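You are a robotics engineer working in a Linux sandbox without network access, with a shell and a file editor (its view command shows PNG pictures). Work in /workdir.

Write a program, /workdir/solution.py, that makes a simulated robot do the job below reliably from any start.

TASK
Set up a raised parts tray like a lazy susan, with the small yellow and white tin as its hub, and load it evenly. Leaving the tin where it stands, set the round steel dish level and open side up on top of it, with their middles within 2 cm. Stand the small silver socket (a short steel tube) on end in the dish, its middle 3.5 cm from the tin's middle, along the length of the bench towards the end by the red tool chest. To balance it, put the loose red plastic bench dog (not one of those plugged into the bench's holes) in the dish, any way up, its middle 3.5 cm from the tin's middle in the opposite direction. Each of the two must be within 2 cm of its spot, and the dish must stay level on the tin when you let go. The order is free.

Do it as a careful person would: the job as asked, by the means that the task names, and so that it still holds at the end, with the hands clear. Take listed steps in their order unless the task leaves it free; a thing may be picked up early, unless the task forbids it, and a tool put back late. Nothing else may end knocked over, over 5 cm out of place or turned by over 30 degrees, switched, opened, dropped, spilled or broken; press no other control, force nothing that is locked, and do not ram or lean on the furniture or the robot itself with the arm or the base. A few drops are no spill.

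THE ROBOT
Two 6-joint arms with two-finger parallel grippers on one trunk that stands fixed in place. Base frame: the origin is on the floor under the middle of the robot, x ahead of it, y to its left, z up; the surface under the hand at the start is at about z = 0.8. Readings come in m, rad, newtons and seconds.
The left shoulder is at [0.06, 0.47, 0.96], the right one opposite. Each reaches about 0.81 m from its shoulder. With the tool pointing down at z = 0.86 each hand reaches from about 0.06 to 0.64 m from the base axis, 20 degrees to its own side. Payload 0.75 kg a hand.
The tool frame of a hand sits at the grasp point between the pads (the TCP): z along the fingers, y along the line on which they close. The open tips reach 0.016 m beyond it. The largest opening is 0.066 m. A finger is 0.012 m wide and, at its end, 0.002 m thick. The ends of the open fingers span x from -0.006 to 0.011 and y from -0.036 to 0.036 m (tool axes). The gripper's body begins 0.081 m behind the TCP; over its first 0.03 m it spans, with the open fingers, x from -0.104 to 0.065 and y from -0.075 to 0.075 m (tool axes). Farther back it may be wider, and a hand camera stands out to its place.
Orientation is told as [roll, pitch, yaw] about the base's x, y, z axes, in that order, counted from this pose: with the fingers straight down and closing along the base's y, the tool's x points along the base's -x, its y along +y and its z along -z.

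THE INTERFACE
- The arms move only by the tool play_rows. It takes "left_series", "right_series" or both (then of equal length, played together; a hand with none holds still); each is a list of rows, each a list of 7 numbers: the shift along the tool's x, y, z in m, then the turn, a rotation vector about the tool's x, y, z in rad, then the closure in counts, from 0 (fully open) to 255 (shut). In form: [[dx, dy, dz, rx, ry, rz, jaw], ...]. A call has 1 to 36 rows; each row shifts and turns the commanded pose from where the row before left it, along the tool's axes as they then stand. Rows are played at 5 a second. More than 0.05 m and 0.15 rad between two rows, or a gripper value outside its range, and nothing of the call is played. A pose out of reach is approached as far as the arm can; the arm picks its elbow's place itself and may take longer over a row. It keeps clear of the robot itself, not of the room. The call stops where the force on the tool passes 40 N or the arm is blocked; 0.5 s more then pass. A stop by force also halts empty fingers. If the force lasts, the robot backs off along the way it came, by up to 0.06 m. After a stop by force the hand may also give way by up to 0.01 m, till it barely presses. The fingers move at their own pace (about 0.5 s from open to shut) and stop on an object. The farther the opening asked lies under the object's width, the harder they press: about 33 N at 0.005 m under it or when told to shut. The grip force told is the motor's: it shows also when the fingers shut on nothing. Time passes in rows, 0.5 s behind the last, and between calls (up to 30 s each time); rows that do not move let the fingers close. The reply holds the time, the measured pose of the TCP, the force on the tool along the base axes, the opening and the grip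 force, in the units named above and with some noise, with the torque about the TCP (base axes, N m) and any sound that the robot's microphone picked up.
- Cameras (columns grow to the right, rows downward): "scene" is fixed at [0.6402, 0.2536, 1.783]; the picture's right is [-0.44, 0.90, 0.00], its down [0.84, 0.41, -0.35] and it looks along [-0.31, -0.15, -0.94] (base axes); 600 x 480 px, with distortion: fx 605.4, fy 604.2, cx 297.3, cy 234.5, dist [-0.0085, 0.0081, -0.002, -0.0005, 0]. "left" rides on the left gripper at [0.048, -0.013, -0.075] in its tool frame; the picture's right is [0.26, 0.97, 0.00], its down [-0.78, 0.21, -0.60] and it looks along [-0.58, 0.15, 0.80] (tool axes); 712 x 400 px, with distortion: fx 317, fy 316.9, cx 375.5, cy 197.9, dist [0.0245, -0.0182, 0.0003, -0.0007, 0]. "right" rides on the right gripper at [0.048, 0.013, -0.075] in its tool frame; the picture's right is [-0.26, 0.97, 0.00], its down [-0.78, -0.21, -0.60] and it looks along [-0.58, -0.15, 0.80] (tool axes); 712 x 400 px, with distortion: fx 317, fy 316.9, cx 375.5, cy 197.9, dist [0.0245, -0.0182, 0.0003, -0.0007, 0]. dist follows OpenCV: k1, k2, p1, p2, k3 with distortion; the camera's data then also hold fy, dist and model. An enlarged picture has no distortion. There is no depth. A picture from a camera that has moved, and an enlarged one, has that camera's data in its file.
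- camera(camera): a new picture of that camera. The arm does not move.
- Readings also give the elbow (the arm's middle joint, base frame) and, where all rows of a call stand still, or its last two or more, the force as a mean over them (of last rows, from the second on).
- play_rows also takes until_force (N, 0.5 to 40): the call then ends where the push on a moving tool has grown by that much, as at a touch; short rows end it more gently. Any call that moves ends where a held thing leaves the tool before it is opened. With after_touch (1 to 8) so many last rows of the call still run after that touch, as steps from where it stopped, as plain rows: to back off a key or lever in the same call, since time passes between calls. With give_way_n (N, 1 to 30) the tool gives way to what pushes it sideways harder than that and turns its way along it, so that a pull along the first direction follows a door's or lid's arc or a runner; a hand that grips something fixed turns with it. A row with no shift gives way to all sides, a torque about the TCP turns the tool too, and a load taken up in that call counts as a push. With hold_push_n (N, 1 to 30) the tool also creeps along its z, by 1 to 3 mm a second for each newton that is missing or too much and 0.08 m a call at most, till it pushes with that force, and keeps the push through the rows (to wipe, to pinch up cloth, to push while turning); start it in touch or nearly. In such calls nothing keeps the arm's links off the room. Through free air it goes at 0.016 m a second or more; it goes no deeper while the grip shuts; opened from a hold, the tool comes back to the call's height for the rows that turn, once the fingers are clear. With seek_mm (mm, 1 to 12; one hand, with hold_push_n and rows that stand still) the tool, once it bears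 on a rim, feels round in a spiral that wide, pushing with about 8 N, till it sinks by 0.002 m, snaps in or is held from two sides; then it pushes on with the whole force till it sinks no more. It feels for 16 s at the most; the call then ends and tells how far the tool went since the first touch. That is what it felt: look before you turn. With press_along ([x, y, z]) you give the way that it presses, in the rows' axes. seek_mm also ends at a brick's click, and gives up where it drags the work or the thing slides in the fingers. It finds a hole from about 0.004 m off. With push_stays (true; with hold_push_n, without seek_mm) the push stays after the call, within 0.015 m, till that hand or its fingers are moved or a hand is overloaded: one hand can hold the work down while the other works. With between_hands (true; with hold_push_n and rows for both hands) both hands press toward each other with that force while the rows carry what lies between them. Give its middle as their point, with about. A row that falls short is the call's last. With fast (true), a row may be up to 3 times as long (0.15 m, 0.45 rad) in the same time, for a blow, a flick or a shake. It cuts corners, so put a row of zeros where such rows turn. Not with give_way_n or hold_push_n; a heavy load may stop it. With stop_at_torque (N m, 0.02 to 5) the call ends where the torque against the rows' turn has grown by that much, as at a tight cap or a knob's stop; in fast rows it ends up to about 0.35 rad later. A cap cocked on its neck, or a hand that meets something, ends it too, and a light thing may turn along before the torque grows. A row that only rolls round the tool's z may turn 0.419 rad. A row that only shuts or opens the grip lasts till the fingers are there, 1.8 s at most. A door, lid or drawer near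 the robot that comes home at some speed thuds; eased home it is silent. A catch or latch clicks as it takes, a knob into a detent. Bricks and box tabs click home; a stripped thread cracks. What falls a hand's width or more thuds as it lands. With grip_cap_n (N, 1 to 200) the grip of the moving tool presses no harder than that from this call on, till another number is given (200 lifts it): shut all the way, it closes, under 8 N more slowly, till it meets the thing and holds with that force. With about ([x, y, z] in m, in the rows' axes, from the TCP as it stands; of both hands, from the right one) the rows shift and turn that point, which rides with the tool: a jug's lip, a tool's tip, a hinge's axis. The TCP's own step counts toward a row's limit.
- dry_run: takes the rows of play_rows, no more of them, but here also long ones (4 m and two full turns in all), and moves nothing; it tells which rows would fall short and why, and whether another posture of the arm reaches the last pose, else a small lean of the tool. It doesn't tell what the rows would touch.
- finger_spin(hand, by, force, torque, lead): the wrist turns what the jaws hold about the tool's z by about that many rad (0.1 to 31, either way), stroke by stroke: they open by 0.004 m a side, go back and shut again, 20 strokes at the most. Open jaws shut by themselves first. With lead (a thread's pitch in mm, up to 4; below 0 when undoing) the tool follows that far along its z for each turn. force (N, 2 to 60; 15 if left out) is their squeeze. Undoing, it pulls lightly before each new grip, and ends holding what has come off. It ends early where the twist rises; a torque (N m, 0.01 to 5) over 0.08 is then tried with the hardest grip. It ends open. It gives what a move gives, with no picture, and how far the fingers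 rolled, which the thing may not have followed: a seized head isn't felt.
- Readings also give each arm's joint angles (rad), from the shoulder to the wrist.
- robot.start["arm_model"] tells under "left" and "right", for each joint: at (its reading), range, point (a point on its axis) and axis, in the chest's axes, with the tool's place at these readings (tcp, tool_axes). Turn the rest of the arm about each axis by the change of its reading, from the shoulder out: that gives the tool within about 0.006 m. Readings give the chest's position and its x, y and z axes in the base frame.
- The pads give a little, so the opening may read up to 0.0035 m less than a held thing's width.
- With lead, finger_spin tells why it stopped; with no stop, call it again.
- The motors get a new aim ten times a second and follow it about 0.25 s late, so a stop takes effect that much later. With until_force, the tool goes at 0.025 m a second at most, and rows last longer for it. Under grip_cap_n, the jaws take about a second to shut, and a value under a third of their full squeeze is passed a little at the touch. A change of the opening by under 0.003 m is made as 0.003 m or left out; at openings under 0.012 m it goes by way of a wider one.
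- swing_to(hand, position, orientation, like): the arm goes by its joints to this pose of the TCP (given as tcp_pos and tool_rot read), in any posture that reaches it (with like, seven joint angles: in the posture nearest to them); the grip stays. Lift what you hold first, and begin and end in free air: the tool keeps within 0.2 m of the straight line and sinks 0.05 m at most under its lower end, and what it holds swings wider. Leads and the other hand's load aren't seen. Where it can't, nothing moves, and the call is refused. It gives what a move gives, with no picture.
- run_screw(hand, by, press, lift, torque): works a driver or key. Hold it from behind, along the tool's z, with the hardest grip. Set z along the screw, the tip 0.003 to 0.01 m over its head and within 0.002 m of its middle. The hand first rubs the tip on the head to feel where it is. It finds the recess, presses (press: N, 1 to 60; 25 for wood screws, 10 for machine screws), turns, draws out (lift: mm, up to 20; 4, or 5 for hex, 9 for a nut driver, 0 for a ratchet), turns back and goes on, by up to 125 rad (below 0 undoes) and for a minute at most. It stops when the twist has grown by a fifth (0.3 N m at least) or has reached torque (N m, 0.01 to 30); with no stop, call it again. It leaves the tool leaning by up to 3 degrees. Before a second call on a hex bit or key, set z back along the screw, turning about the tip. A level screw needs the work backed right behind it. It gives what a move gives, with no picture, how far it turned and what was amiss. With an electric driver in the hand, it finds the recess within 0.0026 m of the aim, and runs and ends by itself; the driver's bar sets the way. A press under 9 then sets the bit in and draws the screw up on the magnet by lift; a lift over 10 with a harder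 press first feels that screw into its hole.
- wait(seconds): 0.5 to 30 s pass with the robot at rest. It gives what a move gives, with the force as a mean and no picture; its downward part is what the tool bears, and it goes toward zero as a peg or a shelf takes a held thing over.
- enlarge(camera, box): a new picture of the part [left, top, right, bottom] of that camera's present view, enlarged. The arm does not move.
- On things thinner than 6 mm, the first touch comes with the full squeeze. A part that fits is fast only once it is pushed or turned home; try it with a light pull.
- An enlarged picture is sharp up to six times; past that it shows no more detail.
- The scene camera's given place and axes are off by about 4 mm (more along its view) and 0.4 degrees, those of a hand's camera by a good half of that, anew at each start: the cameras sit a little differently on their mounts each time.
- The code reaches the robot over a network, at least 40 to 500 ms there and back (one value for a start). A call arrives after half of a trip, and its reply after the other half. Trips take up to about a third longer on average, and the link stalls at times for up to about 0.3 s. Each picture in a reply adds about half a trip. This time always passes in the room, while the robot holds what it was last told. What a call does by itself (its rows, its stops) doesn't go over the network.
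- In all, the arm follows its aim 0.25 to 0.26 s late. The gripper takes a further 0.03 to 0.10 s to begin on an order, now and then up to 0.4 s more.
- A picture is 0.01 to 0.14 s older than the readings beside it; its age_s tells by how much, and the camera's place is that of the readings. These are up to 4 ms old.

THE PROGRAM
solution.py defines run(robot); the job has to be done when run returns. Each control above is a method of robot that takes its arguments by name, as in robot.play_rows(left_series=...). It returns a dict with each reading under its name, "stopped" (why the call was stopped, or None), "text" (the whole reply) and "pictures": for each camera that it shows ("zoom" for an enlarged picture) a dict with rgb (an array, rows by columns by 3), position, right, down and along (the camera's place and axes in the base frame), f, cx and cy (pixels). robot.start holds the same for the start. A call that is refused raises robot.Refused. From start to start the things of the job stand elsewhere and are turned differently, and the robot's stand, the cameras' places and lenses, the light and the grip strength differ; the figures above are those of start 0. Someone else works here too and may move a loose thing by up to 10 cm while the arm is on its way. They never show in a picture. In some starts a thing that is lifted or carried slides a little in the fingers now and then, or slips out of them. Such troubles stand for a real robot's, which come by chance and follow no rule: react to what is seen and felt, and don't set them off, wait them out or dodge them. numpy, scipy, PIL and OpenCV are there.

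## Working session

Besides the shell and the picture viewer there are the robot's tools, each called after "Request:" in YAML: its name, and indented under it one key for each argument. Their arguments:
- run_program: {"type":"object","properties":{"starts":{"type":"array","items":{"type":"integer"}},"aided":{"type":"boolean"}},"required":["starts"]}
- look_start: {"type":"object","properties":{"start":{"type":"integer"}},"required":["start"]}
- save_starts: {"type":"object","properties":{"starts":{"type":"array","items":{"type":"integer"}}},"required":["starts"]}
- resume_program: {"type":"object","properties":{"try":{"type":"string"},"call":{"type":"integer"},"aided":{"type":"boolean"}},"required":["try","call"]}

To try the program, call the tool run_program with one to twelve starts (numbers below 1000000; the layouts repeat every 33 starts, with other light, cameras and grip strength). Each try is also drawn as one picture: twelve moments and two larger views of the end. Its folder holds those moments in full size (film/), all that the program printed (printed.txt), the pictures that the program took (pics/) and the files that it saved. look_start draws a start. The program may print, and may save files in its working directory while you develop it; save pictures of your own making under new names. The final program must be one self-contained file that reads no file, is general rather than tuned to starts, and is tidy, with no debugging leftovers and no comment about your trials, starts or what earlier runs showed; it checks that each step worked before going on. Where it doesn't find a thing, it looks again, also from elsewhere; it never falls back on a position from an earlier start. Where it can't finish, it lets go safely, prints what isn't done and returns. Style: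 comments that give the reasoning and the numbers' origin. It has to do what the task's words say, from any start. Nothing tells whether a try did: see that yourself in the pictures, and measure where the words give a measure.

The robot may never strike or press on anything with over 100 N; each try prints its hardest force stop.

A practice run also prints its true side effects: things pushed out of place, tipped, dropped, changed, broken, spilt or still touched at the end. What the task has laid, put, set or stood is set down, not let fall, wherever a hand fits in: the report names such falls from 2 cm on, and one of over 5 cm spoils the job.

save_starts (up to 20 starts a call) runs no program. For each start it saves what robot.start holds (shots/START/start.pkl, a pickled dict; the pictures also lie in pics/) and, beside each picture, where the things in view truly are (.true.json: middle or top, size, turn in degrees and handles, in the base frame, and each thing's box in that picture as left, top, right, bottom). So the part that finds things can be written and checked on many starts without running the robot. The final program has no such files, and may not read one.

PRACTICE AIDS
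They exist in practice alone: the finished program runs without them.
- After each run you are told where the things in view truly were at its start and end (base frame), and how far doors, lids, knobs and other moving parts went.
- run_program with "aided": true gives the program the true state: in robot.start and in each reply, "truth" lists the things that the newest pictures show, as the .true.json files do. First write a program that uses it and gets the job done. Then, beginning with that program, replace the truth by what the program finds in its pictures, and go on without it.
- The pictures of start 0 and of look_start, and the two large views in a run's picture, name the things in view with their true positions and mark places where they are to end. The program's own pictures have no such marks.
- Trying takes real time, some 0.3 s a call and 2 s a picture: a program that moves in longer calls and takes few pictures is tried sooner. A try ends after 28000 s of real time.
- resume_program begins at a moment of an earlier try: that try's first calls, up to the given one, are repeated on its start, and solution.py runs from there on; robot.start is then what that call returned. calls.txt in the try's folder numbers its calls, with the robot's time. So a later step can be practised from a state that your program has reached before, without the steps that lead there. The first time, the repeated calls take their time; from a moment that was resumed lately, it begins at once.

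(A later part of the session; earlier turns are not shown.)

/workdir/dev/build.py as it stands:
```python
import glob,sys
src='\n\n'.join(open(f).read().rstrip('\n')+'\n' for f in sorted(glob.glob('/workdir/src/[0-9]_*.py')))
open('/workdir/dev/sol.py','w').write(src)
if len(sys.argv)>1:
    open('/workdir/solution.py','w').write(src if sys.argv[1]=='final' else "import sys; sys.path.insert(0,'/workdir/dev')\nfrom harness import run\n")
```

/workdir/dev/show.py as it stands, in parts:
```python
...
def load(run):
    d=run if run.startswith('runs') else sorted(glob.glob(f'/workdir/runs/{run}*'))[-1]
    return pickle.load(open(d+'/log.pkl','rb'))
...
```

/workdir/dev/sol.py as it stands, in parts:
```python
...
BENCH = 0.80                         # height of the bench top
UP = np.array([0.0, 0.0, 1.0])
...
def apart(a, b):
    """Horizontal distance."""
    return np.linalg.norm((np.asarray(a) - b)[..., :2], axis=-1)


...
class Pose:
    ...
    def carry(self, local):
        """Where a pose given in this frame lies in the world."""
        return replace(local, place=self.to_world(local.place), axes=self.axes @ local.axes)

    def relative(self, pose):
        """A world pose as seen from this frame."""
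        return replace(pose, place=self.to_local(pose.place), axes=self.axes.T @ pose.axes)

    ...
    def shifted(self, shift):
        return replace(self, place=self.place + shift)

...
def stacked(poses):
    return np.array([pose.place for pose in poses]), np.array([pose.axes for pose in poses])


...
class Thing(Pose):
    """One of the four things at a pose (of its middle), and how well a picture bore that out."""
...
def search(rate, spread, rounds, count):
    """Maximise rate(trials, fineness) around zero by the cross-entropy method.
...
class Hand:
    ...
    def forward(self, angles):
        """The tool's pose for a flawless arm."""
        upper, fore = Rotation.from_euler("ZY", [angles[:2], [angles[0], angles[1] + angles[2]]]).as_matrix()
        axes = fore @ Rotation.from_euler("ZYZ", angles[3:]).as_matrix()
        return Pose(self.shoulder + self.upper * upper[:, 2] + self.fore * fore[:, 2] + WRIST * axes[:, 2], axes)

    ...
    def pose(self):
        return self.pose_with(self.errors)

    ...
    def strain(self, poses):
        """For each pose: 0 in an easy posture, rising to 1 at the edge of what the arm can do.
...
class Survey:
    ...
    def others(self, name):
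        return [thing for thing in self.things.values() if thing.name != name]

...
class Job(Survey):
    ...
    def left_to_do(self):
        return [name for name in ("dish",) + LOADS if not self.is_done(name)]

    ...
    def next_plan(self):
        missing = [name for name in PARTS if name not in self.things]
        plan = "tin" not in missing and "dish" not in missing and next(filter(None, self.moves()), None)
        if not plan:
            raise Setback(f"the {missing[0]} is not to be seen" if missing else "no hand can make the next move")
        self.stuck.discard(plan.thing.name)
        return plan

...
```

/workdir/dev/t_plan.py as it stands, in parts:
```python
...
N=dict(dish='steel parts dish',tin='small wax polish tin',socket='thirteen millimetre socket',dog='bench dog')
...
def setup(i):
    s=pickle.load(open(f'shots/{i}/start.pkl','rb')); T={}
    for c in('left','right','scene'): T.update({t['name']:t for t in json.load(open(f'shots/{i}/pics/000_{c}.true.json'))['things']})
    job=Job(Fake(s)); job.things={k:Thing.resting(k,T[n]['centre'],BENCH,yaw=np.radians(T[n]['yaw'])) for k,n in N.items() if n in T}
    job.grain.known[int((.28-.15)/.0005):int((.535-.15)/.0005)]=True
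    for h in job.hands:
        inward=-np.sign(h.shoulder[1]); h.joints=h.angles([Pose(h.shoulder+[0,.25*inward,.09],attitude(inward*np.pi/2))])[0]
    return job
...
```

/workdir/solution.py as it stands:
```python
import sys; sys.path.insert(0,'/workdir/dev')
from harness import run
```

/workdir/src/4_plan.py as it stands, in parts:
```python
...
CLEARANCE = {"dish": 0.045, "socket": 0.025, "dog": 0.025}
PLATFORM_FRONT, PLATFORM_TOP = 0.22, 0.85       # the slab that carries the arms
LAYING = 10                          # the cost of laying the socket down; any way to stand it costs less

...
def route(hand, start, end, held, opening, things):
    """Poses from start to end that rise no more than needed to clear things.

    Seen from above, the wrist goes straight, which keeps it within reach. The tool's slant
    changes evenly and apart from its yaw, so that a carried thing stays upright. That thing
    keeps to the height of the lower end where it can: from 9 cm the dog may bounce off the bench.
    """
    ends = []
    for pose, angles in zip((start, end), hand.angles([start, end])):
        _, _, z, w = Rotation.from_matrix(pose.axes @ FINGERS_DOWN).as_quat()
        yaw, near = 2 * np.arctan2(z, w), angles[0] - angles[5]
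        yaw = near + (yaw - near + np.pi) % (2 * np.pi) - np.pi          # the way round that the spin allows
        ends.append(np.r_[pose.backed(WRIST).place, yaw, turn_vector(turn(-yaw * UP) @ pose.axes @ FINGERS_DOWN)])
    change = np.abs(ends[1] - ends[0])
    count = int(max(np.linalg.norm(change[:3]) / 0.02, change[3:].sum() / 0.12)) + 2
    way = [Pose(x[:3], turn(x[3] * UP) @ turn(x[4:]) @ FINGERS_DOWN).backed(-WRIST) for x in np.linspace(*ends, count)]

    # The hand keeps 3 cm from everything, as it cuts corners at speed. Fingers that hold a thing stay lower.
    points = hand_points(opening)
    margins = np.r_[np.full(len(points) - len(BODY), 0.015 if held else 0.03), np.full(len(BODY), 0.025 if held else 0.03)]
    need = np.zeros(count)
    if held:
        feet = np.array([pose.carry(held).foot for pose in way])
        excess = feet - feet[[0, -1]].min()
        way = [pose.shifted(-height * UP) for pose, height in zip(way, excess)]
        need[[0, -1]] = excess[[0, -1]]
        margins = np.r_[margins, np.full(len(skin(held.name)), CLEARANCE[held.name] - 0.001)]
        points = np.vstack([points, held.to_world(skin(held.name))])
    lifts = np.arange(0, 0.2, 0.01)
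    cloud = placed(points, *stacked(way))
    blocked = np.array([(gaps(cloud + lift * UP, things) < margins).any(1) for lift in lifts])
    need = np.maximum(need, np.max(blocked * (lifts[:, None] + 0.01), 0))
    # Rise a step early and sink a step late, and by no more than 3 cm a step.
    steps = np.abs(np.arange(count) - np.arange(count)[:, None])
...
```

View /workdir/runs/025_start214/film.png

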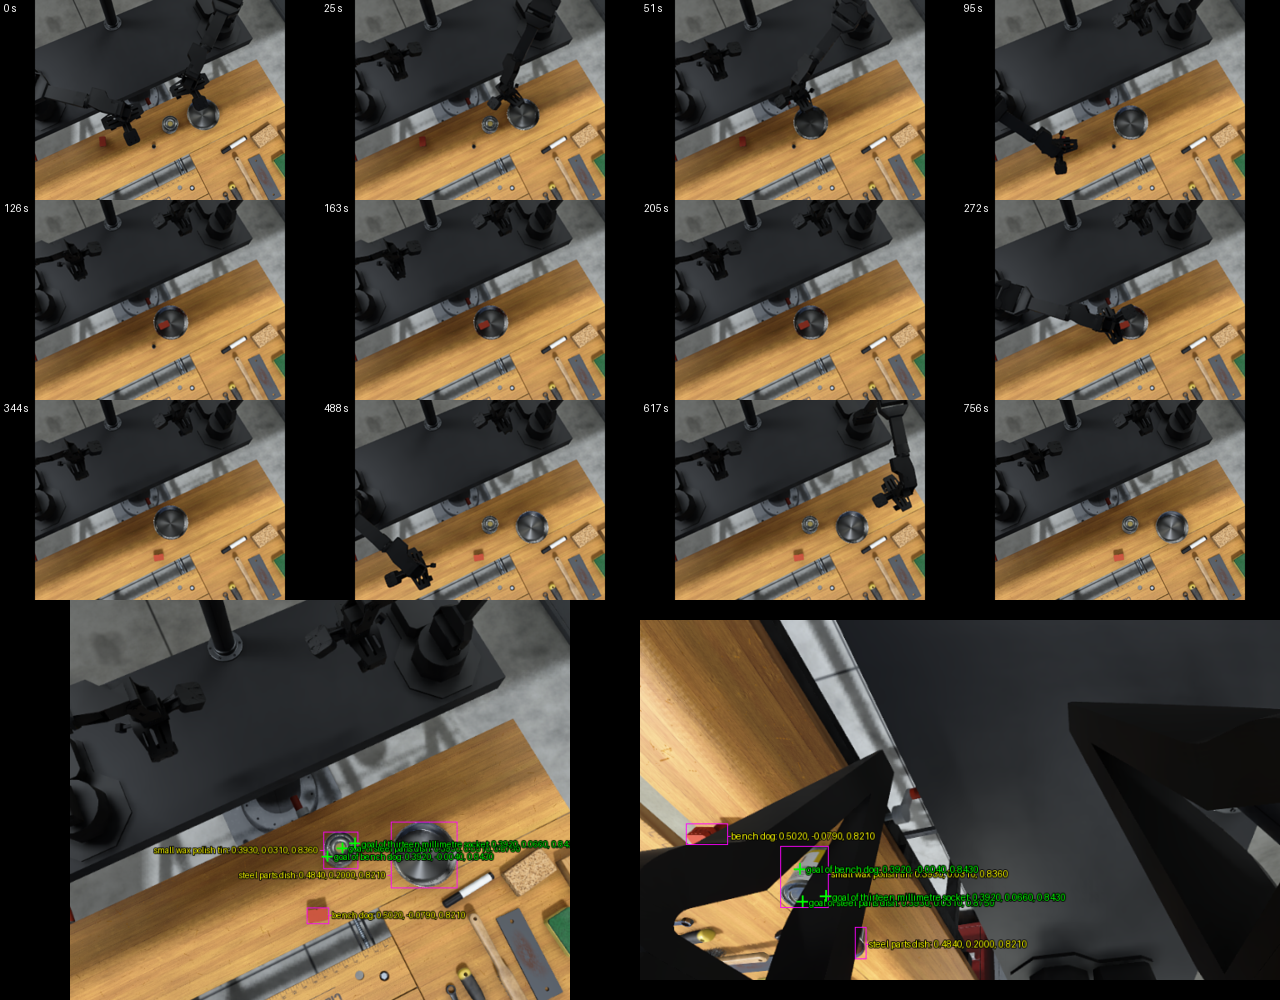

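```bash
cd /workdir && ls runs | cut -c1-3 | sort | uniq -c | tr '\n' ' '; echo; for f in $(grep -l -E 'held thing left|slipped out' runs/*/trace.txt); do echo "== $f"; grep -E -B3 -A3 'STOPPED.*held thing|slipped out' $f | grep -E 'HELD|STOPPED|MOVED|slipped|SOUND' | cut -c1-170; done
```

```text
      1 002       3 003       2 004       1 005       1 006       1 007       4 008       3 009       4 010       6 011       6 012      12 016      10 017       5 018       5 019       5 020       5 021       6 022       4 023       5 024       5 025 
== runs/010_start3/trace.txt
[ 84.5 c57 p24] STOPPED stopped in row 3 (left hand): the held thing left the tool; the commanded pose is now the measured one
== runs/011_start1/trace.txt
[1494.7 c835 p364]   HELD dish [  8.  -60.1  34.3] lean 2 width 2.2 | true [  7.4 -59.6  37.4] err [ 0.6 -0.5 -3.1] tilt 1 foot 0.815
[1499.3 c836 p364] STOPPED stopped in row 6 (left hand): the held thing left the tool; the commanded pose is now the measured one
== runs/011_start3/trace.txt
[ 33.5 c28 p17]   HELD dog [ 3.5 -0.3 16. ] lean 1 width 27.1 | true [ 5.6  0.2 13.3] err [-2.1 -0.5  2.6] tilt 1 foot 0.872
[ 37.6 c29 p17] STOPPED stopped in row 9 (right hand): the held thing left the tool; the commanded pose is now the measured one
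== runs/012_start10/trace.txt
[ 99.2 c70 p31] MOVED bench dog [0.397, -0.091, 0.82] -> [0.418, -0.058, 0.813] tilt 90 since pic 31
[ 99.2 c70 p31] SOUND heard: thud
[100.7 c71 p31] PRINT Setback: the socket has slipped out.
== runs/012_start2/trace.txt
[ 99.5 c71 p31] SOUND heard: thud
[100.5 c72 p31] PRINT Setback: the socket has slipped out.
== runs/012_start6/trace.txt
[176.7 c121 p51] PRINT Setback: the socket has slipped out.
== runs/012_start8/trace.txt
[676.1 c347 p187] SOUND heard: thud
[677.1 c348 p187] PRINT Setback: the dish has slipped out.
== runs/012_start9/trace.txt
[129.3 c86 p42] PRINT Setback: the dog has slipped out.
== runs/017_start10/trace.txt
[234.4 c126 p54]   HELD dog [ 1.  -1.  43.6] lean 72 width 44.1 | true [ 1.8 -2.9 42.9] err [-0.8  1.9  0.7] tilt 85 foot 0.798
[237.5 c127 p54] STOPPED stopped in row 1 (right hand): the held thing left the tool; the commanded pose is now the measured one
== runs/017_start11/trace.txt
[ 52.3 c34 p20] PRINT Setback: the dish has slipped out.
[228.0 c119 p60]   HELD dog [-1.7  0.7 36. ] lean 86 width 44.2 | true [-0.7  1.9 34.3] err [-1.  -1.2  1.7] tilt 90 foot 0.8
[232.2 c120 p60] STOPPED stopped in row 1 (right hand): the held thing left the tool; the commanded pose is now the measured one
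== runs/017_start2/trace.txt
[319.3 c168 p69] SOUND heard: thud
[320.5 c169 p69] PRINT Setback: the socket has slipped out.
== runs/017_start6/trace.txt
[329.0 c169 p72] PRINT Setback: the socket has slipped out.
== runs/017_start74/trace.txt
[553.6 c235 p88] PRINT Setback: the socket has slipped out.
== runs/017_start8/trace.txt
[ 36.3 c30 p18] SOUND heard: thud
[ 37.3 c31 p18] PRINT Setback: the dish has slipped out.
== runs/018_start10/trace.txt
[101.3 c72 p32] SOUND heard: thud, thud
[102.7 c73 p32] MOVED bench dog [0.096, -0.191, 0.068] -> [0.095, -0.182, 0.063] tilt 62 since pic 32
[102.7 c73 p32] PRINT Setback: the socket has slipped out.
== runs/018_start12/trace.txt
[116.9 c74 p32] PRINT Setback: the socket has slipped out.
== runs/018_start8/trace.txt
[ 37.2 c31 p18] PRINT Setback: the dish has slipped out.
== runs/019_start13/trace.txt
[ 34.0 c27 p17]   HELD socket [ 6.1 -0.   7.8] lean 0 width 17.4 | true [ 6.4  0.6 10.4] err [-0.3 -0.6 -2.6] tilt 0 foot 0.819
[ 37.2 c28 p17] STOPPED stopped in row 6 (right hand): the held thing left the tool; the commanded pose is now the measured one
== runs/019_start36/trace.txt
[ 33.5 c29 p18]   HELD dog [13.2  4.4 43.8] lean 25 width 12.6 | true [17.6  5.5 70.9] err [ -4.5  -1.1 -27.1] tilt 8 foot 0.815
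[ 35.4 c30 p18] STOPPED stopped in row 1 (right hand): the held thing left the tool; the commanded pose is now the measured one
[ 64.0 c51 p28]   HELD dish [ 2.  61.1 37.7] lean 2 width 2.2 | true [ 4.3 62.2 36.6] err [-2.4 -1.1  1.1] tilt 0 foot 0.819
[ 68.2 c52 p28] STOPPED stopped in row 6 (left hand): the held thing left the tool; the commanded pose is now the measured one
[ 96.3 c73 p38]   HELD dish [ 9.5 60.5 34.6] lean 1 width 2.2 | true [10.6 62.  35.9] err [-1.1 -1.5 -1.3] tilt 1 foot 0.818
[101.2 c74 p38] STOPPED stopped in row 10 (left hand): the held thing left the tool; the commanded pose is now the measured one
== runs/020_start100/trace.txt
[236.4 c142 p56]   HELD dog [ 5.  -0.5 18.1] lean 3 width 27.0 | true [ 5.9  1.2 14.8] err [-0.9 -1.7  3.2] tilt 0 foot 0.842
[240.3 c143 p56] STOPPED stopped in row 8 (right hand): the held thing left the tool; the commanded pose is now the measured one
== runs/022_start177/trace.txt
[178.9 c104 p43]   HELD dog [ 1.  -0.4 15.2] lean 1 width 26.9 | true [-0.3  0.9 15.9] err [ 1.3 -1.4 -0.6] tilt 0 foot 0.839
[183.3 c105 p43] STOPPED stopped in row 8 (right hand): the held thing left the tool; the commanded pose is now the measured one
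[183.3 c105 p43] SOUND heard: thud
[187.9 c106 p43] MOVED bench dog [0.105, -0.447, 0.079] -> [-0.035, -0.257, 0.017] tilt 61 since pic 43
== runs/023_start38/trace.txt
[144.9 c76 p37]   HELD socket [ 0.8  0.  12. ] lean 90 width 9.4 | true [-2.1  2.6 34.6] err [  2.9  -2.6 -22.7] tilt 90 foot 0.795
[146.5 c77 p37] STOPPED stopped in row 1 (right hand): the held thing left the tool; the commanded pose is now the measured one
[924.6 c421 p182]   HELD socket [ 3.2  0.  11.3] lean 90 width 9.4 | true [ 9.7  2.6 33.1] err [ -6.5  -2.6 -21.8] tilt 88 foot 0.795
[926.2 c422 p182] STOPPED stopped in row 1 (right hand): the held thing left the tool; the commanded pose is now the measured one
== runs/024_start199/trace.txt
[199.7 c110 p45]   HELD dog [ 6.6 -0.4 15.2] lean 2 width 27.0 | true [ 5.6 -0.6 14.6] err [1.  0.2 0.6] tilt 0 foot 0.823
[204.0 c111 p45] STOPPED stopped in row 7 (right hand): the held thing left the tool; the commanded pose is now the measured one
== runs/025_start214/trace.txt
[151.8 c101 p41]   HELD socket [ 3.2 -0.   5.8] lean 0 width 15.8 | true [ 4.  -0.3  5.5] err [-0.9  0.3  0.3] tilt 1 foot 0.821
[154.9 c102 p41] STOPPED stopped in row 7 (right hand): the held thing left the tool; the commanded pose is now the measured one
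[154.9 c102 p41] SOUND heard: thud, thud
[161.8 c103 p41] MOVED thirteen millimetre socket [0.72, -0.245, 0.075] -> [0.568, -0.619, 0.008] tilt 90 since pic 41
```

```bash
cd /workdir && cat dev/scenario_bounce.py; cat dev/scenario_drops.py; ls runs/023*; for d in runs/023*; do cat $d/printed.txt | head -20; done
```

```text
START=int(os.getcwd().split('start')[-1])
NAME={5:'dog',12:'dog',18:'dog',38:'socket',45:'socket',51:'socket'}[START]
def scenario(robot):
    job=Job(robot); other='socket' if NAME=='dog' else 'dog'
    for k in range(12):
        h=(0.14,0.09,0.03)[k%3]
        try:
            job.clear_hands(); job.survey()
            if NAME not in job.things: say('PRINT lost'); return
            spot=job.free_spots(NAME,np.array([.40,job.things[NAME].place[1]*.3-.3,BENCH]))[0]
            plan=best_plan(job.hands,job.things[NAME],spot,job.others(NAME))
            if not plan: say('PRINT no plan'); return
            say(f'PLAN width {plan.grasp.width} play {plan.grasp.play} cost {plan.cost:.1f}')
            job.pick(plan); hand=plan.hand
            tool,_=best_set_down(hand,hand.pose,hand.held,spot,job.others(NAME))
            job.travel(hand,tool.shifted(h*UP),.12); hand.look(); a=truth(NAME)
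            hand.set_openings(hand.opening+.008,hand.opening+.008); hand.held=None; robot.wait(seconds=3); job.clear_hands(); robot.camera(camera='scene'); b=truth(NAME)
            print(f"DROP h {h} tilt {a['tilt']} from {a['centre'][:2]} by {mm(np.array(b['centre'])-a['centre'])[:2]} z {b['centre'][2]}")
        except Setback as e: both('Setback',e)
START=int(os.getcwd().split('start')[-1])
# start: (thing, which check_hold after the pick lets it go)
DROPS={2:("socket",1),6:("socket",0),8:("dish",1),10:("socket",1),11:("dish",2),12:("socket",2),74:("socket",0)}
def scenario(robot):
    what=DROPS.get(START); f=Job.check_hold; n=[0]
    def check_hold(job,hand):
        if what and hand.held.name==what[0]:
            n[0]+=1
            if n[0]==what[1]+1:
                say('PRINT scenario drop')
                if what[0]=='socket' and what[1]!=1:
                    p=hand.pose; hand.follow([Pose(p.place+.005*UP,p.axes@turn([0,.45,0]))],.05)
                robot.play_rows(**{hand.side+'_series':[[0,0,0,0,0,0,255-int(255*(hand.opening+.012)/WIDEST)]]*4}); hand.set_openings(0)
        f(job,hand)
    Job.check_hold=check_hold
    sol.run(robot)
runs/023_start12:
calls.txt
film
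film.png
log.pkl
pics
printed.txt
sol_used.txt
solution.py
trace.txt

runs/023_start38:
calls.txt
film
film.png
log.pkl
pics
printed.txt
sol_used.txt
solution.py
trace.txt

runs/023_start45:
calls.txt
film
film.png
log.pkl
pics
printed.txt
sol_used.txt
solution.py
trace.txt

runs/023_start5:
calls.txt
film
film.png
log.pkl
pics
printed.txt
sol_used.txt
solution.py
trace.txt
DROP h 0.14 tilt 0 from [0.394, -0.436] by [ 32. -29.] z 0.814
DROP h 0.09 tilt 90 from [0.394, -0.439] by [ -3. -33.] z 0.82
DROP h 0.03 tilt 178 from [0.396, -0.44] by [-13.  -6.] z 0.82
DROP h 0.14 tilt 180 from [0.394, -0.438] by [ 21. -32.] z 0.813
DROP h 0.09 tilt 91 from [0.391, -0.438] by [ 402. -326.] z 0.014
sim 309s real 365s cpu 66s pics 90
DROP h 0.14 tilt 1 from [0.438, -0.38] by [-88. -22.] z 0.808
Setback the right arm was stopped: stopped in row 1 (right hand): the held thing left the tool; the commanded pose is now the measured one
DROP h 0.03 tilt 90 from [0.4, -0.419] by [ -4. -10.] z 0.809
DROP h 0.14 tilt 90 from [0.4, -0.418] by [0. 0.] z 0.809
DROP h 0.09 tilt 91 from [0.4, -0.419] by [-5. -9.] z 0.808
DROP h 0.03 tilt 90 from [0.401, -0.416] by [17. 29.] z 0.808
DROP h 0.14 tilt 90 from [0.4, -0.419] by [ 1. -1.] z 0.808
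Setback the right arm was stopped: stopped in row 1 (right hand): the held thing left the tool; the commanded pose is now the measured one
DROP h 0.03 tilt 90 from [0.399, -0.418] by [0. 0.] z 0.808
DROP h 0.14 tilt 90 from [0.398, -0.42] by [1. 0.] z 0.808
DROP h 0.09 tilt 89 from [0.4, -0.42] by [0. 0.] z 0.808
DROP h 0.03 tilt 90 from [0.4, -0.42] by [-1.  0.] z 0.808
sim 1423s real 1414s cpu 234s pics 265
DROP h 0.14 tilt 1 from [0.397, -0.375] by [22. -8.] z 0.808
DROP h 0.09 tilt 90 from [0.421, -0.413] by [3. 0.] z 0.808
DROP h 0.03 tilt 90 from [0.419, -0.416] by [-5. -9.] z 0.808
DROP h 0.14 tilt 90 from [0.42, -0.413] by [-16. -28.] z 0.808
DROP h 0.09 tilt 90 from [0.42, -0.432] by [0. 0.] z 0.808
DROP h 0.03 tilt 90 from [0.42, -0.433] by [ 17. -17.] z 0.808
DROP h 0.14 tilt 88 from [0.42, -0.433] by [  92. -131.] z 0.809
DROP h 0.09 tilt 11 from [0.421, -0.473] by [0. 0.] z 0.906
DROP h 0.03 tilt 180 from [0.419, -0.434] by [0. 0.] z 0.844
DROP h 0.14 tilt 179 from [0.419, -0.435] by [21. -7.] z 0.808
DROP h 0.09 tilt 2 from [0.42, -0.433] by [-23.  -8.] z 0.809
DROP h 0.03 tilt 90 from [0.42, -0.433] by [0. 1.] z 0.809
sim 615s real 693s cpu 112s pics 194
Setback the dog is not where it was
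DROP h 0.09 tilt 91 from [0.396, -0.422] by [292. 738.] z 0.013
sim 289s real 307s cpu 55s pics 56
```

```bash
cd /workdir && export OMP_NUM_THREADS=1 && cat > /tmp/cslip.py <<'E'
import sys,re; sys.path.insert(0,'/workdir/dev')
from t_plan import *
job=setup(1); H={h.side:h for h in job.hands}
for run in ['019_start13','020_start100','022_start177','024_start199','025_start214']:
    L=pickle.load(open(f'runs/{run}/log.pkl','rb'))
    n=int(re.search(r'p(\d+)\] STOPPED',open(f'runs/{run}/trace.txt').read()).group(1))
    i=[i for i,e in enumerate(L) if e['kind']=='look' and e['n']==n][-1]; lk=L[i]
    mv=[e for e in L[i:] if e['kind']=='move' and e['side']==lk['side']][0]; h=H[lk['side']]
    p=h.forward(mv['before'][0]+lk['errors'][:6]).shifted(lk['errors'][6:]); th=p.carry(Thing(lk['held'][1],lk['held'][2],lk['held'][0]))
    pics=[e for e in L if e['kind']=='pic']; T0=[e for e in pics if e['n']==n][0]['truth']; T1=[e for e in pics if e['n']==n+3][0]['truth']
    print(run,th.name,'was',T0[N[th.name]]['centre'],'hand stopped with it at',np.round(th.place,3).tolist(),'foot over bench',round(th.foot-BENCH,3),'tin',T0[N['tin']]['centre'][:2],'dish z',T0[N['dish']]['centre'][2],'ended',T1[N[th.name]]['centre'])
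E
python /tmp/cslip.py
```

```text
019_start13 socket was [0.546, -0.17, 0.833] hand stopped with it at [0.476, -0.129, 0.847] foot over bench 0.033 tin [0.487, 0.038] dish z 0.821 ended [0.473, -0.117, 0.809]
020_start100 dog was [0.376, -0.091, 0.863] hand stopped with it at [0.366, -0.03, 0.939] foot over bench 0.119 tin [0.339, 0.085] dish z 0.893 ended [0.348, -0.005, 0.813]
022_start177 dog was [0.322, -0.402, 0.86] hand stopped with it at [0.327, -0.364, 0.936] foot over bench 0.116 tin [0.337, -0.235] dish z 0.893 ended [-0.035, -0.257, 0.017]
024_start199 dog was [0.436, -0.152, 0.843] hand stopped with it at [0.408, -0.08, 0.865] foot over bench 0.044 tin [0.34, 0.085] dish z 0.893 ended [0.405, -0.087, 0.821]
025_start214 socket was [0.449, -0.078, 0.836] hand stopped with it at [0.429, -0.037, 0.964] foot over bench 0.15 tin [0.393, 0.031] dish z 0.893 ended [0.568, -0.619, 0.008]
```

```bash
cd /workdir && python - <<'E'
def sub(path,old,new,count=1):
    s=open(path).read(); assert s.count(old)==1,(path,old,s.count(old))
    open(path,'w').write(s.replace(old,new))
P='src/4_plan.py'
sub(P,'''LAYING = 10 ''','''MID_BOARD = 0.39, 0.44               # this strip is about 10 cm from the bench's edge and from the vice's gap
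LAYING = 10 ''')
sub(P,'''    changes evenly and apart from its yaw, so that a carried thing stays upright. That thing
    keeps to the height of the lower end where it can: from 9 cm the dog may bounce off the bench.
''','''    changes evenly and apart from its yaw, so that a carried thing stays upright. Where it can, that
    thing keeps low and over the middle of the board, so that it stays on the bench if it falls.
''')
sub(P,'''        feet = np.array([pose.carry(held).foot for pose in way])
        excess = feet - feet[[0, -1]].min()
        way = [pose.shifted(-height * UP) for pose, height in zip(way, excess)]
''','''        carried = [pose.carry(held) for pose in way]
        places, feet = stacked(carried)[0], np.array([thing.foot for thing in carried])
        leeway = np.minimum(apart(places, places[0]), apart(places, places[-1]))
        inward = np.clip(np.clip(places[:, 0], *MID_BOARD) - places[:, 0], -leeway, leeway)
        excess = feet - feet[[0, -1]].min()
        way = [pose.shifted([shift, 0, -height]) for pose, shift, height in zip(way, inward, excess)]
''')
E
cat > dev/t_route.py <<'E'
import sys; sys.path.insert(0,'/workdir/dev')
from t_plan import *
for i in map(int,sys.argv[1:]):
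    job=setup(i)
    while job.left_to_do():
        p=job.next_plan(); k=p.thing.name; held=p.grasp.tool.relative(p.thing); st=p.grasp.tool.shifted(.02*UP)
        way=route(p.hand,st,p.release.shifted(CLEARANCE[k]*UP),held,p.grasp.width,job.others(k))
        print(i,k,f"c{p.cost:.1f} s{p.hand.strain(way).max():.1f}",' '.join(f"{w.carry(held).place[0]*1e2:.0f},{(w.carry(held).place[1]-job.things['tin'].place[1])*1e2:.0f}:{(w.carry(held).foot-BENCH)*1e2:.0f}" for w in way))
        job.things[k]=p.result
E
export OMP_NUM_THREADS=1; python dev/build.py stub; (python dev/t_route.py 0 1 2 3 4 5 6 7 8 9 > /tmp/a.txt 2>&1 & python dev/t_route.py 10 11 12 13 14 15 16 17 18 19 > /tmp/b.txt 2>&1; wait); cat /tmp/a.txt /tmp/b.txt | cut -c1-230
```

```text
0 dish c0.9 s0.0 47,32:5 44,30:5 44,28:5 44,26:5 44,24:5 44,22:5 44,20:5 44,18:5 44,16:8 43,14:11 43,13:12 42,11:12 42,9:12 41,8:12 41,6:12 41,4:12 40,3:12 40,1:12 40,0:12 40,-0:12
0 dog c1.5 s0.7 50,-26:3 47,-24:3 44,-22:3 44,-20:3 44,-18:3 44,-16:5 44,-15:8 44,-13:11 43,-11:14 42,-9:14 41,-7:14 40,-5:14 40,-4:14 40,-4:11
0 socket c2.7 s1.1 52,-18:3 49,-16:3 46,-15:5 44,-13:8 44,-11:11 44,-10:14 44,-8:14 44,-7:14 44,-5:15 44,-4:16 43,-2:16 42,-1:16 41,1:16 40,2:15 40,3:14 40,4:11
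1 dog c0.8 s0.1 36,-11:3 39,-12:3 39,-14:3 39,-15:3 40,-17:3 40,-17:3
1 dish c0.9 s0.0 38,31:5 39,29:5 39,27:5 39,25:5 39,23:5 39,21:5 39,19:5 39,17:6 39,15:9 39,13:11 39,11:12 39,9:12 39,7:12 39,5:12 37,2:12 34,-0:12 34,0:12
1 dog c1.3 s0.6 40,-17:3 39,-15:5 39,-13:8 39,-12:11 39,-11:13 39,-9:14 39,-8:14 39,-7:14 37,-6:14 36,-4:14 34,-4:14 34,-4:11
1 socket c1.3 s0.5 52,-4:7 51,-4:8 50,-3:8 49,-3:8 48,-2:8 46,-2:11 45,-1:14 44,-0:14 44,0:14 44,1:14 44,1:13 44,2:14 43,2:14 41,3:14 40,3:14 39,3:14 39,3:14 37,3:14 34,4:14 34,4:11
2 dish c0.9 s0.0 43,28:5 43,26:5 42,24:5 42,22:5 41,20:5 40,18:5 40,16:7 39,15:10 39,13:11 39,11:12 39,9:12 39,8:12 39,6:12 39,5:12 38,3:12 36,1:12 34,0:12 34,0:12
2 dog c1.0 s0.5 45,-17:3 44,-16:3 44,-15:3 44,-14:4 43,-14:4 43,-13:5 42,-12:6 41,-11:8 41,-10:11 40,-9:14 39,-8:14 39,-7:14 39,-7:14 39,-6:14 38,-5:14 36,-4:14 34,-4:14 34,-4:11
2 socket c1.3 s0.7 49,-25:3 46,-23:3 44,-21:3 44,-19:3 44,-17:3 44,-15:5 43,-13:8 42,-11:11 41,-9:14 40,-8:14 39,-6:14 39,-4:14 39,-2:14 39,-0:14 37,2:14 34,4:12 34,4:11
3 dog c0.7 s0.2 34,-8:7 37,-9:7 39,-10:4 39,-12:3 39,-13:3 40,-14:3 40,-14:3
3 dish c0.9 s0.0 37,27:5 39,25:5 39,23:5 39,21:5 39,19:5 39,17:6 39,15:9 39,13:12 39,11:12 39,9:12 39,7:12 39,4:12 37,2:12 34,-0:12 34,0:12
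3 dog c1.2 s0.4 40,-14:5 39,-13:8 39,-12:11 39,-10:13 39,-9:14 39,-8:14 39,-7:14 38,-6:14 36,-5:14 34,-3:14 34,-3:11
3 socket c2.1 s0.9 52,-16:3 49,-15:3 45,-13:5 44,-12:6 44,-10:7 44,-8:10 44,-7:13 42,-5:14 41,-4:14 40,-2:14 39,-1:14 39,1:14 37,2:14 34,3:13 34,4:11
4 dish c0.9 s0.0 34,18:6 35,16:7 37,15:10 39,13:11 39,11:12 39,10:12 39,8:12 39,7:12 39,5:12 37,3:12 35,2:12 34,-0:12 34,-0:12
4 dog c1.1 s0.5 39,-30:3 39,-29:3 39,-27:3 39,-25:3 39,-23:3 39,-21:3 39,-20:3 39,-18:3 39,-16:5 39,-14:8 39,-12:11 39,-11:13 39,-9:14 38,-7:14 36,-5:14 34,-4:14 34,-4:11
4 socket c1.8 s0.5 49,-6:7 46,-5:9 44,-4:12 44,-3:14 44,-2:14 42,-1:14 41,-1:14 39,0:14 39,1:14 39,2:14 37,3:14 34,4:13 34,3:11
5 dish c0.9 s0.1 44,17:5 44,15:8 43,12:11 42,10:12 41,8:12 40,6:12 39,4:12 39,2:12 35,0:12 35,-0:12
5 dog c0.7 s0.0 34,-27:3 36,-25:3 38,-23:3 39,-22:3 39,-20:3 39,-18:3 39,-16:5 39,-14:8 39,-13:11 39,-11:14 39,-9:14 39,-7:14 37,-5:14 35,-4:14 35,-4:11
5 socket c0.5 s0.0 52,-17:3 48,-16:4 45,-14:6 44,-13:7 44,-11:7 44,-10:10 44,-8:13 43,-7:14 42,-5:14 41,-4:14 40,-2:15 39,-1:15 39,1:15 38,2:14 35,4:12 35,4:11
6 dish c1.9 s1.0 50,33:5 49,31:5 48,29:5 46,27:5 45,25:5 44,23:5 44,21:5 44,18:6 44,16:9 44,14:12 44,12:12 44,9:12 44,7:12 44,5:12 45,3:12 46,2:12 47,0:12 47,0:12
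6 dog c0.8 s0.0 55,-25:3 53,-23:4 51,-22:4 48,-20:4 46,-18:3 44,-16:5 44,-15:8 44,-13:11 44,-11:14 44,-10:14 44,-8:14 45,-7:14 46,-5:14 47,-4:14 47,-4:11
6 socket c0.9 s0.6 53,-19:4 51,-17:5 48,-15:8 46,-13:11 44,-11:14 44,-9:15 44,-7:16 44,-6:16 44,-4:16 44,-2:16 44,-0:15 46,2:15 47,3:15 47,4:11
7 dog c0.9 s0.2 45,-10:3 44,-11:3 42,-12:3 41,-13:3 40,-14:3 39,-16:3 38,-17:3 38,-17:3
7 dish c0.9 s0.0 51,25:5 49,23:5 46,21:5 44,19:5 44,17:7 44,16:10 44,14:11 44,12:12 44,10:12 44,9:12 44,7:12 44,5:12 43,3:12 43,2:12 42,0:12 42,-0:12
7 dog c1.3 s0.4 38,-17:3 39,-15:6 39,-14:9 39,-12:12 40,-11:14 40,-9:14 41,-8:14 41,-6:14 42,-5:14 42,-3:14 42,-4:11
7 socket c2.2 s0.8 56,-26:3 53,-24:3 50,-23:3 47,-21:3 45,-19:3 44,-17:4 44,-16:7 44,-14:10 44,-12:13 44,-10:15 44,-9:16 44,-7:16 44,-5:16 44,-3:16 44,-2:16 44,0:16 43,2:15 42,3:14 42,4:11
8 dish c0.9 s0.0 46,14:11 44,13:12 44,11:12 44,10:12 44,9:12 43,7:12 43,6:12 42,4:12 42,3:12 41,1:12 40,0:12 40,0:12
8 dog c0.9 s0.0 36,-22:3 38,-21:3 39,-19:3 39,-18:3 39,-16:5 39,-15:8 39,-13:11 39,-12:13 39,-10:14 40,-9:14 40,-7:14 40,-6:14 40,-5:14 40,-4:14 40,-4:11
8 socket c0.9 s0.3 49,-18:3 46,-16:5 44,-14:8 44,-13:11 44,-11:14 44,-9:14 44,-8:15 44,-6:15 43,-4:16 43,-3:16 42,-1:16 42,0:16 41,2:15 40,4:14 40,4:11
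9 socket c0.6 s0.1 48,-21:3 45,-20:3 44,-20:3 43,-19:3 41,-18:3 39,-18:3 39,-17:3 39,-17:3 36,-16:3 32,-15:3 32,-15:3
9 dish c0.9 s0.0 35,21:5 36,19:5 38,18:5 39,16:6 39,15:9 39,13:11 39,12:12 39,10:12 39,9:12 39,7:12 39,6:12 38,4:12 37,3:12 35,1:12 34,0:12 34,0:12
9 dog c2.3 s1.1 43,-12:8 42,-11:11 41,-10:13 40,-9:14 39,-8:14 39,-7:14 39,-6:14 39,-6:14 38,-5:14 36,-4:14 34,-4:14 34,-4:11
9 socket c0.9 s0.7 32,-15:6 34,-14:8 36,-12:11 38,-10:14 39,-9:14 39,-7:14 39,-5:14 39,-3:15 39,-2:15 37,0:15 35,2:15 34,4:12 34,4:11
10 dish c0.9 s0.0 35,25:5 37,23:5 38,21:5 39,19:5 39,18:5 39,16:6 39,14:9 39,12:11 39,11:12 39,9:12 39,8:12 39,6:12 37,5:12 36,3:12 34,1:12 32,-0:12 32,-0:12
10 dog c0.8 s0.2 40,-11:10 39,-10:11 39,-9:13 39,-8:14 39,-7:14 39,-6:14 37,-5:14 34,-4:14 32,-4:14 32,-4:11
10 socket c1.1 s0.2 46,-24:3 44,-23:3 44,-21:3 43,-19:3 42,-17:3 42,-15:3 41,-14:5 40,-12:8 39,-10:11 39,-8:14 39,-7:14 39,-5:14 39,-3:14 39,-2:14 38,0:14 35,2:14 32,4:12 32,4:11
11 dish c0.9 s0.0 47,17:5 44,15:5 44,14:5 44,12:8 42,11:11 41,10:12 40,8:12 39,7:12 39,5:12 39,4:12 39,3:12 36,1:12 33,0:12 33,-0:12
11 dog c0.7 s0.0 41,-16:3 40,-15:4 39,-13:7 39,-12:10 39,-10:12 39,-9:14 39,-8:14 38,-6:14 35,-5:14 33,-4:14 33,-4:11
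11 socket c0.9 s0.7 52,-19:3 49,-18:3 46,-16:3 44,-15:5 44,-13:6 44,-11:6 44,-10:8 43,-8:11 42,-7:14 41,-5:14 39,-4:14 39,-2:14 39,-1:14 39,1:14 36,2:14 33,4:12 33,4:11
12 dish c0.9 s0.1 40,36:5 40,34:5 39,32:5 39,30:5 39,28:5 39,26:5 39,25:5 39,23:5 39,21:5 39,19:5 39,17:5 39,15:8 39,13:11 39,11:12 39,9:12 39,8:12 39,6:12 38,4:12 36,2:12 33,0:12 33,0:12
12 dog c0.6 s0.0 32,-20:3 33,-18:3 35,-16:4 37,-15:5 39,-13:8 39,-12:11 39,-10:14 38,-8:14 36,-7:14 35,-5:14 33,-4:14 33,-4:11
12 socket c0.5 s0.0 49,-7:6 46,-6:9 44,-5:10 44,-4:13 43,-3:14 42,-2:14 41,-1:14 39,-0:14 39,1:14 39,2:14 37,3:14 33,4:13 33,4:11
13 socket c0.6 s0.0 55,-21:3 51,-20:3 47,-19:3 44,-19:3 44,-18:3 44,-17:3 43,-16:3 41,-16:3 40,-15:3 39,-14:3 39,-13:3 36,-13:3 32,-12:3 32,-12:3
13 dish c0.9 s0.1 44,23:5 44,21:5 44,19:5 44,18:5 44,16:8 44,14:11 44,12:12 44,10:12 44,9:12 44,7:12 44,5:12 44,3:12 47,2:12 49,-0:12 49,-0:12
13 dog c2.3 s0.6 48,-34:3 46,-32:3 44,-30:3 44,-28:3 44,-26:3 44,-24:3 44,-22:3 44,-20:3 44,-18:3 44,-16:5 44,-14:8 44,-12:11 44,-11:14 44,-9:14 45,-7:14 47,-5:14 49,-4:14 49,-4:11
13 socket c1.3 s0.4 32,-12:6 35,-11:7 38,-9:8 39,-8:9 39,-7:10 39,-6:13 40,-5:14 41,-4:14 42,-2:14 44,-1:14 44,-0:14 44,1:14 46,2:14 49,4:12 49,4:11
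14 dish c0.9 s0.0 39,16:9 39,14:11 39,13:12 39,11:12 39,9:12 39,8:12 39,6:12 39,5:12 39,3:12 39,2:12 39,0:12 39,0:12
14 dog c1.4 s0.1 43,-12:10 43,-11:13 42,-10:14 41,-9:14 41,-7:14 40,-6:14 40,-5:14 39,-4:14 39,-4:11
14 socket c1.7 s0.7 46,-29:3 44,-27:3 44,-26:3 44,-24:3 44,-22:3 44,-20:3 44,-18:3 43,-17:5 43,-15:8 42,-13:11 42,-11:14 42,-9:15 41,-7:16 41,-6:16 40,-4:16 40,-2:16 40,-0:16 39,2:15 39,3:12 39,4:11
15 socket c0.5 s0.2 53,-10:4 50,-9:7 47,-7:10 44,-6:10 44,-4:10 44,-3:10 44,-1:10 44,0:10 43,2:10 42,3:10 41,5:10 39,6:10 39,8:7 39,9:4 39,11:3 38,12:3 35,14:3 32,16:3 32,16:3
15 dish c0.9 s0.0 48,19:5 46,17:8 44,15:11 44,13:12 44,11:12 44,9:12 44,8:12 44,6:12 44,4:12 44,2:12 44,0:12 44,0:12
15 dog c0.7 s0.0 29,-26:3 32,-24:3 34,-23:3 37,-21:3 39,-20:3 39,-18:3 39,-17:3 39,-15:4 39,-14:7 39,-12:10 39,-11:13 40,-9:14 41,-8:14 42,-6:14 43,-5:14 44,-4:14 44,-4:11
15 socket c0.6 s0.0 32,16:6 35,14:6 38,13:6 39,12:8 39,11:11 39,10:14 39,8:14 41,7:14 42,6:14 43,5:14 44,4:14 44,4:11
16 dish c0.9 s0.0 41,16:8 41,14:11 41,13:12 41,11:12 41,9:12 40,7:12 40,5:12 40,4:12 39,2:12 39,0:12 39,0:12
16 dog c1.1 s0.4 33,-31:3 35,-28:3 38,-26:3 39,-24:3 39,-22:3 39,-20:3 39,-17:6 39,-15:9 39,-13:12 39,-11:14 39,-9:14 39,-7:14 39,-5:14 39,-4:14 39,-4:11
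16 socket c1.9 s0.4 45,-11:13 44,-9:14 43,-8:15 43,-6:15 42,-4:16 42,-3:16 41,-1:16 40,0:16 40,2:15 39,3:14 39,4:11
17 dog c0.7 s0.1 37,-11:4 39,-9:7 39,-7:10 39,-5:10 39,-3:10 39,-1:10 39,1:10 39,3:10 39,5:10 39,7:10 39,8:8 39,10:5 39,12:3 39,14:3 39,16:3 37,18:3 34,20:3 32,22:3 32,22:3
17 dish c0.9 s0.2 45,31:5 44,29:5 44,27:6 43,25:8 43,23:8 42,21:9 42,19:9 41,17:9 41,15:9 40,14:12 40,12:12 39,10:12 39,8:12 39,6:12 39,4:12 39,2:12 37,-0:12 37,-0:12
17 dog c0.7 s0.1 32,22:3 34,20:3 36,18:3 39,17:5 39,15:8 39,13:11 39,11:14 39,9:14 39,7:14 39,6:14 39,4:14 39,2:14 39,0:12 38,-2:12 37,-4:12 37,-4:11
17 socket c0.5 s0.0 50,-10:8 48,-9:11 45,-8:14 44,-7:14 44,-6:14 44,-5:14 44,-4:14 43,-3:14 42,-2:15 41,-1:15 40,-0:15 39,1:15 39,2:15 39,3:12 37,4:12 37,4:11
18 dish c0.9 s0.1 38,19:5 39,17:5 39,15:7 39,14:10 39,12:12 39,10:12 39,9:12 39,7:12 39,5:12 37,3:12 35,2:12 33,0:12 33,0:12
18 dog c0.7 s0.0 32,-29:3 34,-27:3 36,-26:3 38,-24:3 39,-22:3 39,-20:3 39,-18:3 39,-16:4 39,-15:7 39,-13:10 39,-11:13 38,-9:14 36,-7:14 35,-5:14 33,-4:14 33,-4:11
18 socket c0.6 s0.1 51,-26:3 48,-24:3 45,-22:3 44,-21:3 44,-19:3 44,-18:3 44,-16:3 44,-14:6 43,-13:6 42,-11:9 41,-9:12 40,-8:14 39,-6:14 39,-5:14 39,-3:14 39,-1:14 39,0:14 36,2:14 33,4:12 33,4:11
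19 socket c0.7 s0.2 50,-7:3 47,-8:3 44,-9:3 44,-9:3 43,-10:3 41,-10:3 39,-11:3 39,-12:3 39,-12:3 36,-13:3 32,-13:3 32,-13:3
19 dish c0.9 s0.0 45,31:5 44,30:5 44,28:5 44,27:5 44,25:5 44,23:5 44,22:5 44,20:5 44,18:5 43,16:8 43,14:11 43,12:12 43,10:12 42,8:12 42,6:12 42,4:12 41,2:12 41,0:12 41,0:12
19 dog c1.4 s0.4 38,-22:3 39,-21:3 39,-20:4 39,-18:5 39,-17:5 39,-15:5 39,-14:8 40,-12:11 40,-11:14 40,-9:14 40,-8:14 41,-6:14 41,-5:14 41,-4:14 41,-4:11
19 socket c0.5 s0.1 32,-13:8 35,-12:11 37,-10:14 39,-9:15 39,-7:15 39,-6:16 39,-4:16 39,-3:16 39,-1:16 39,0:16 40,2:15 41,4:14 41,4:11
```

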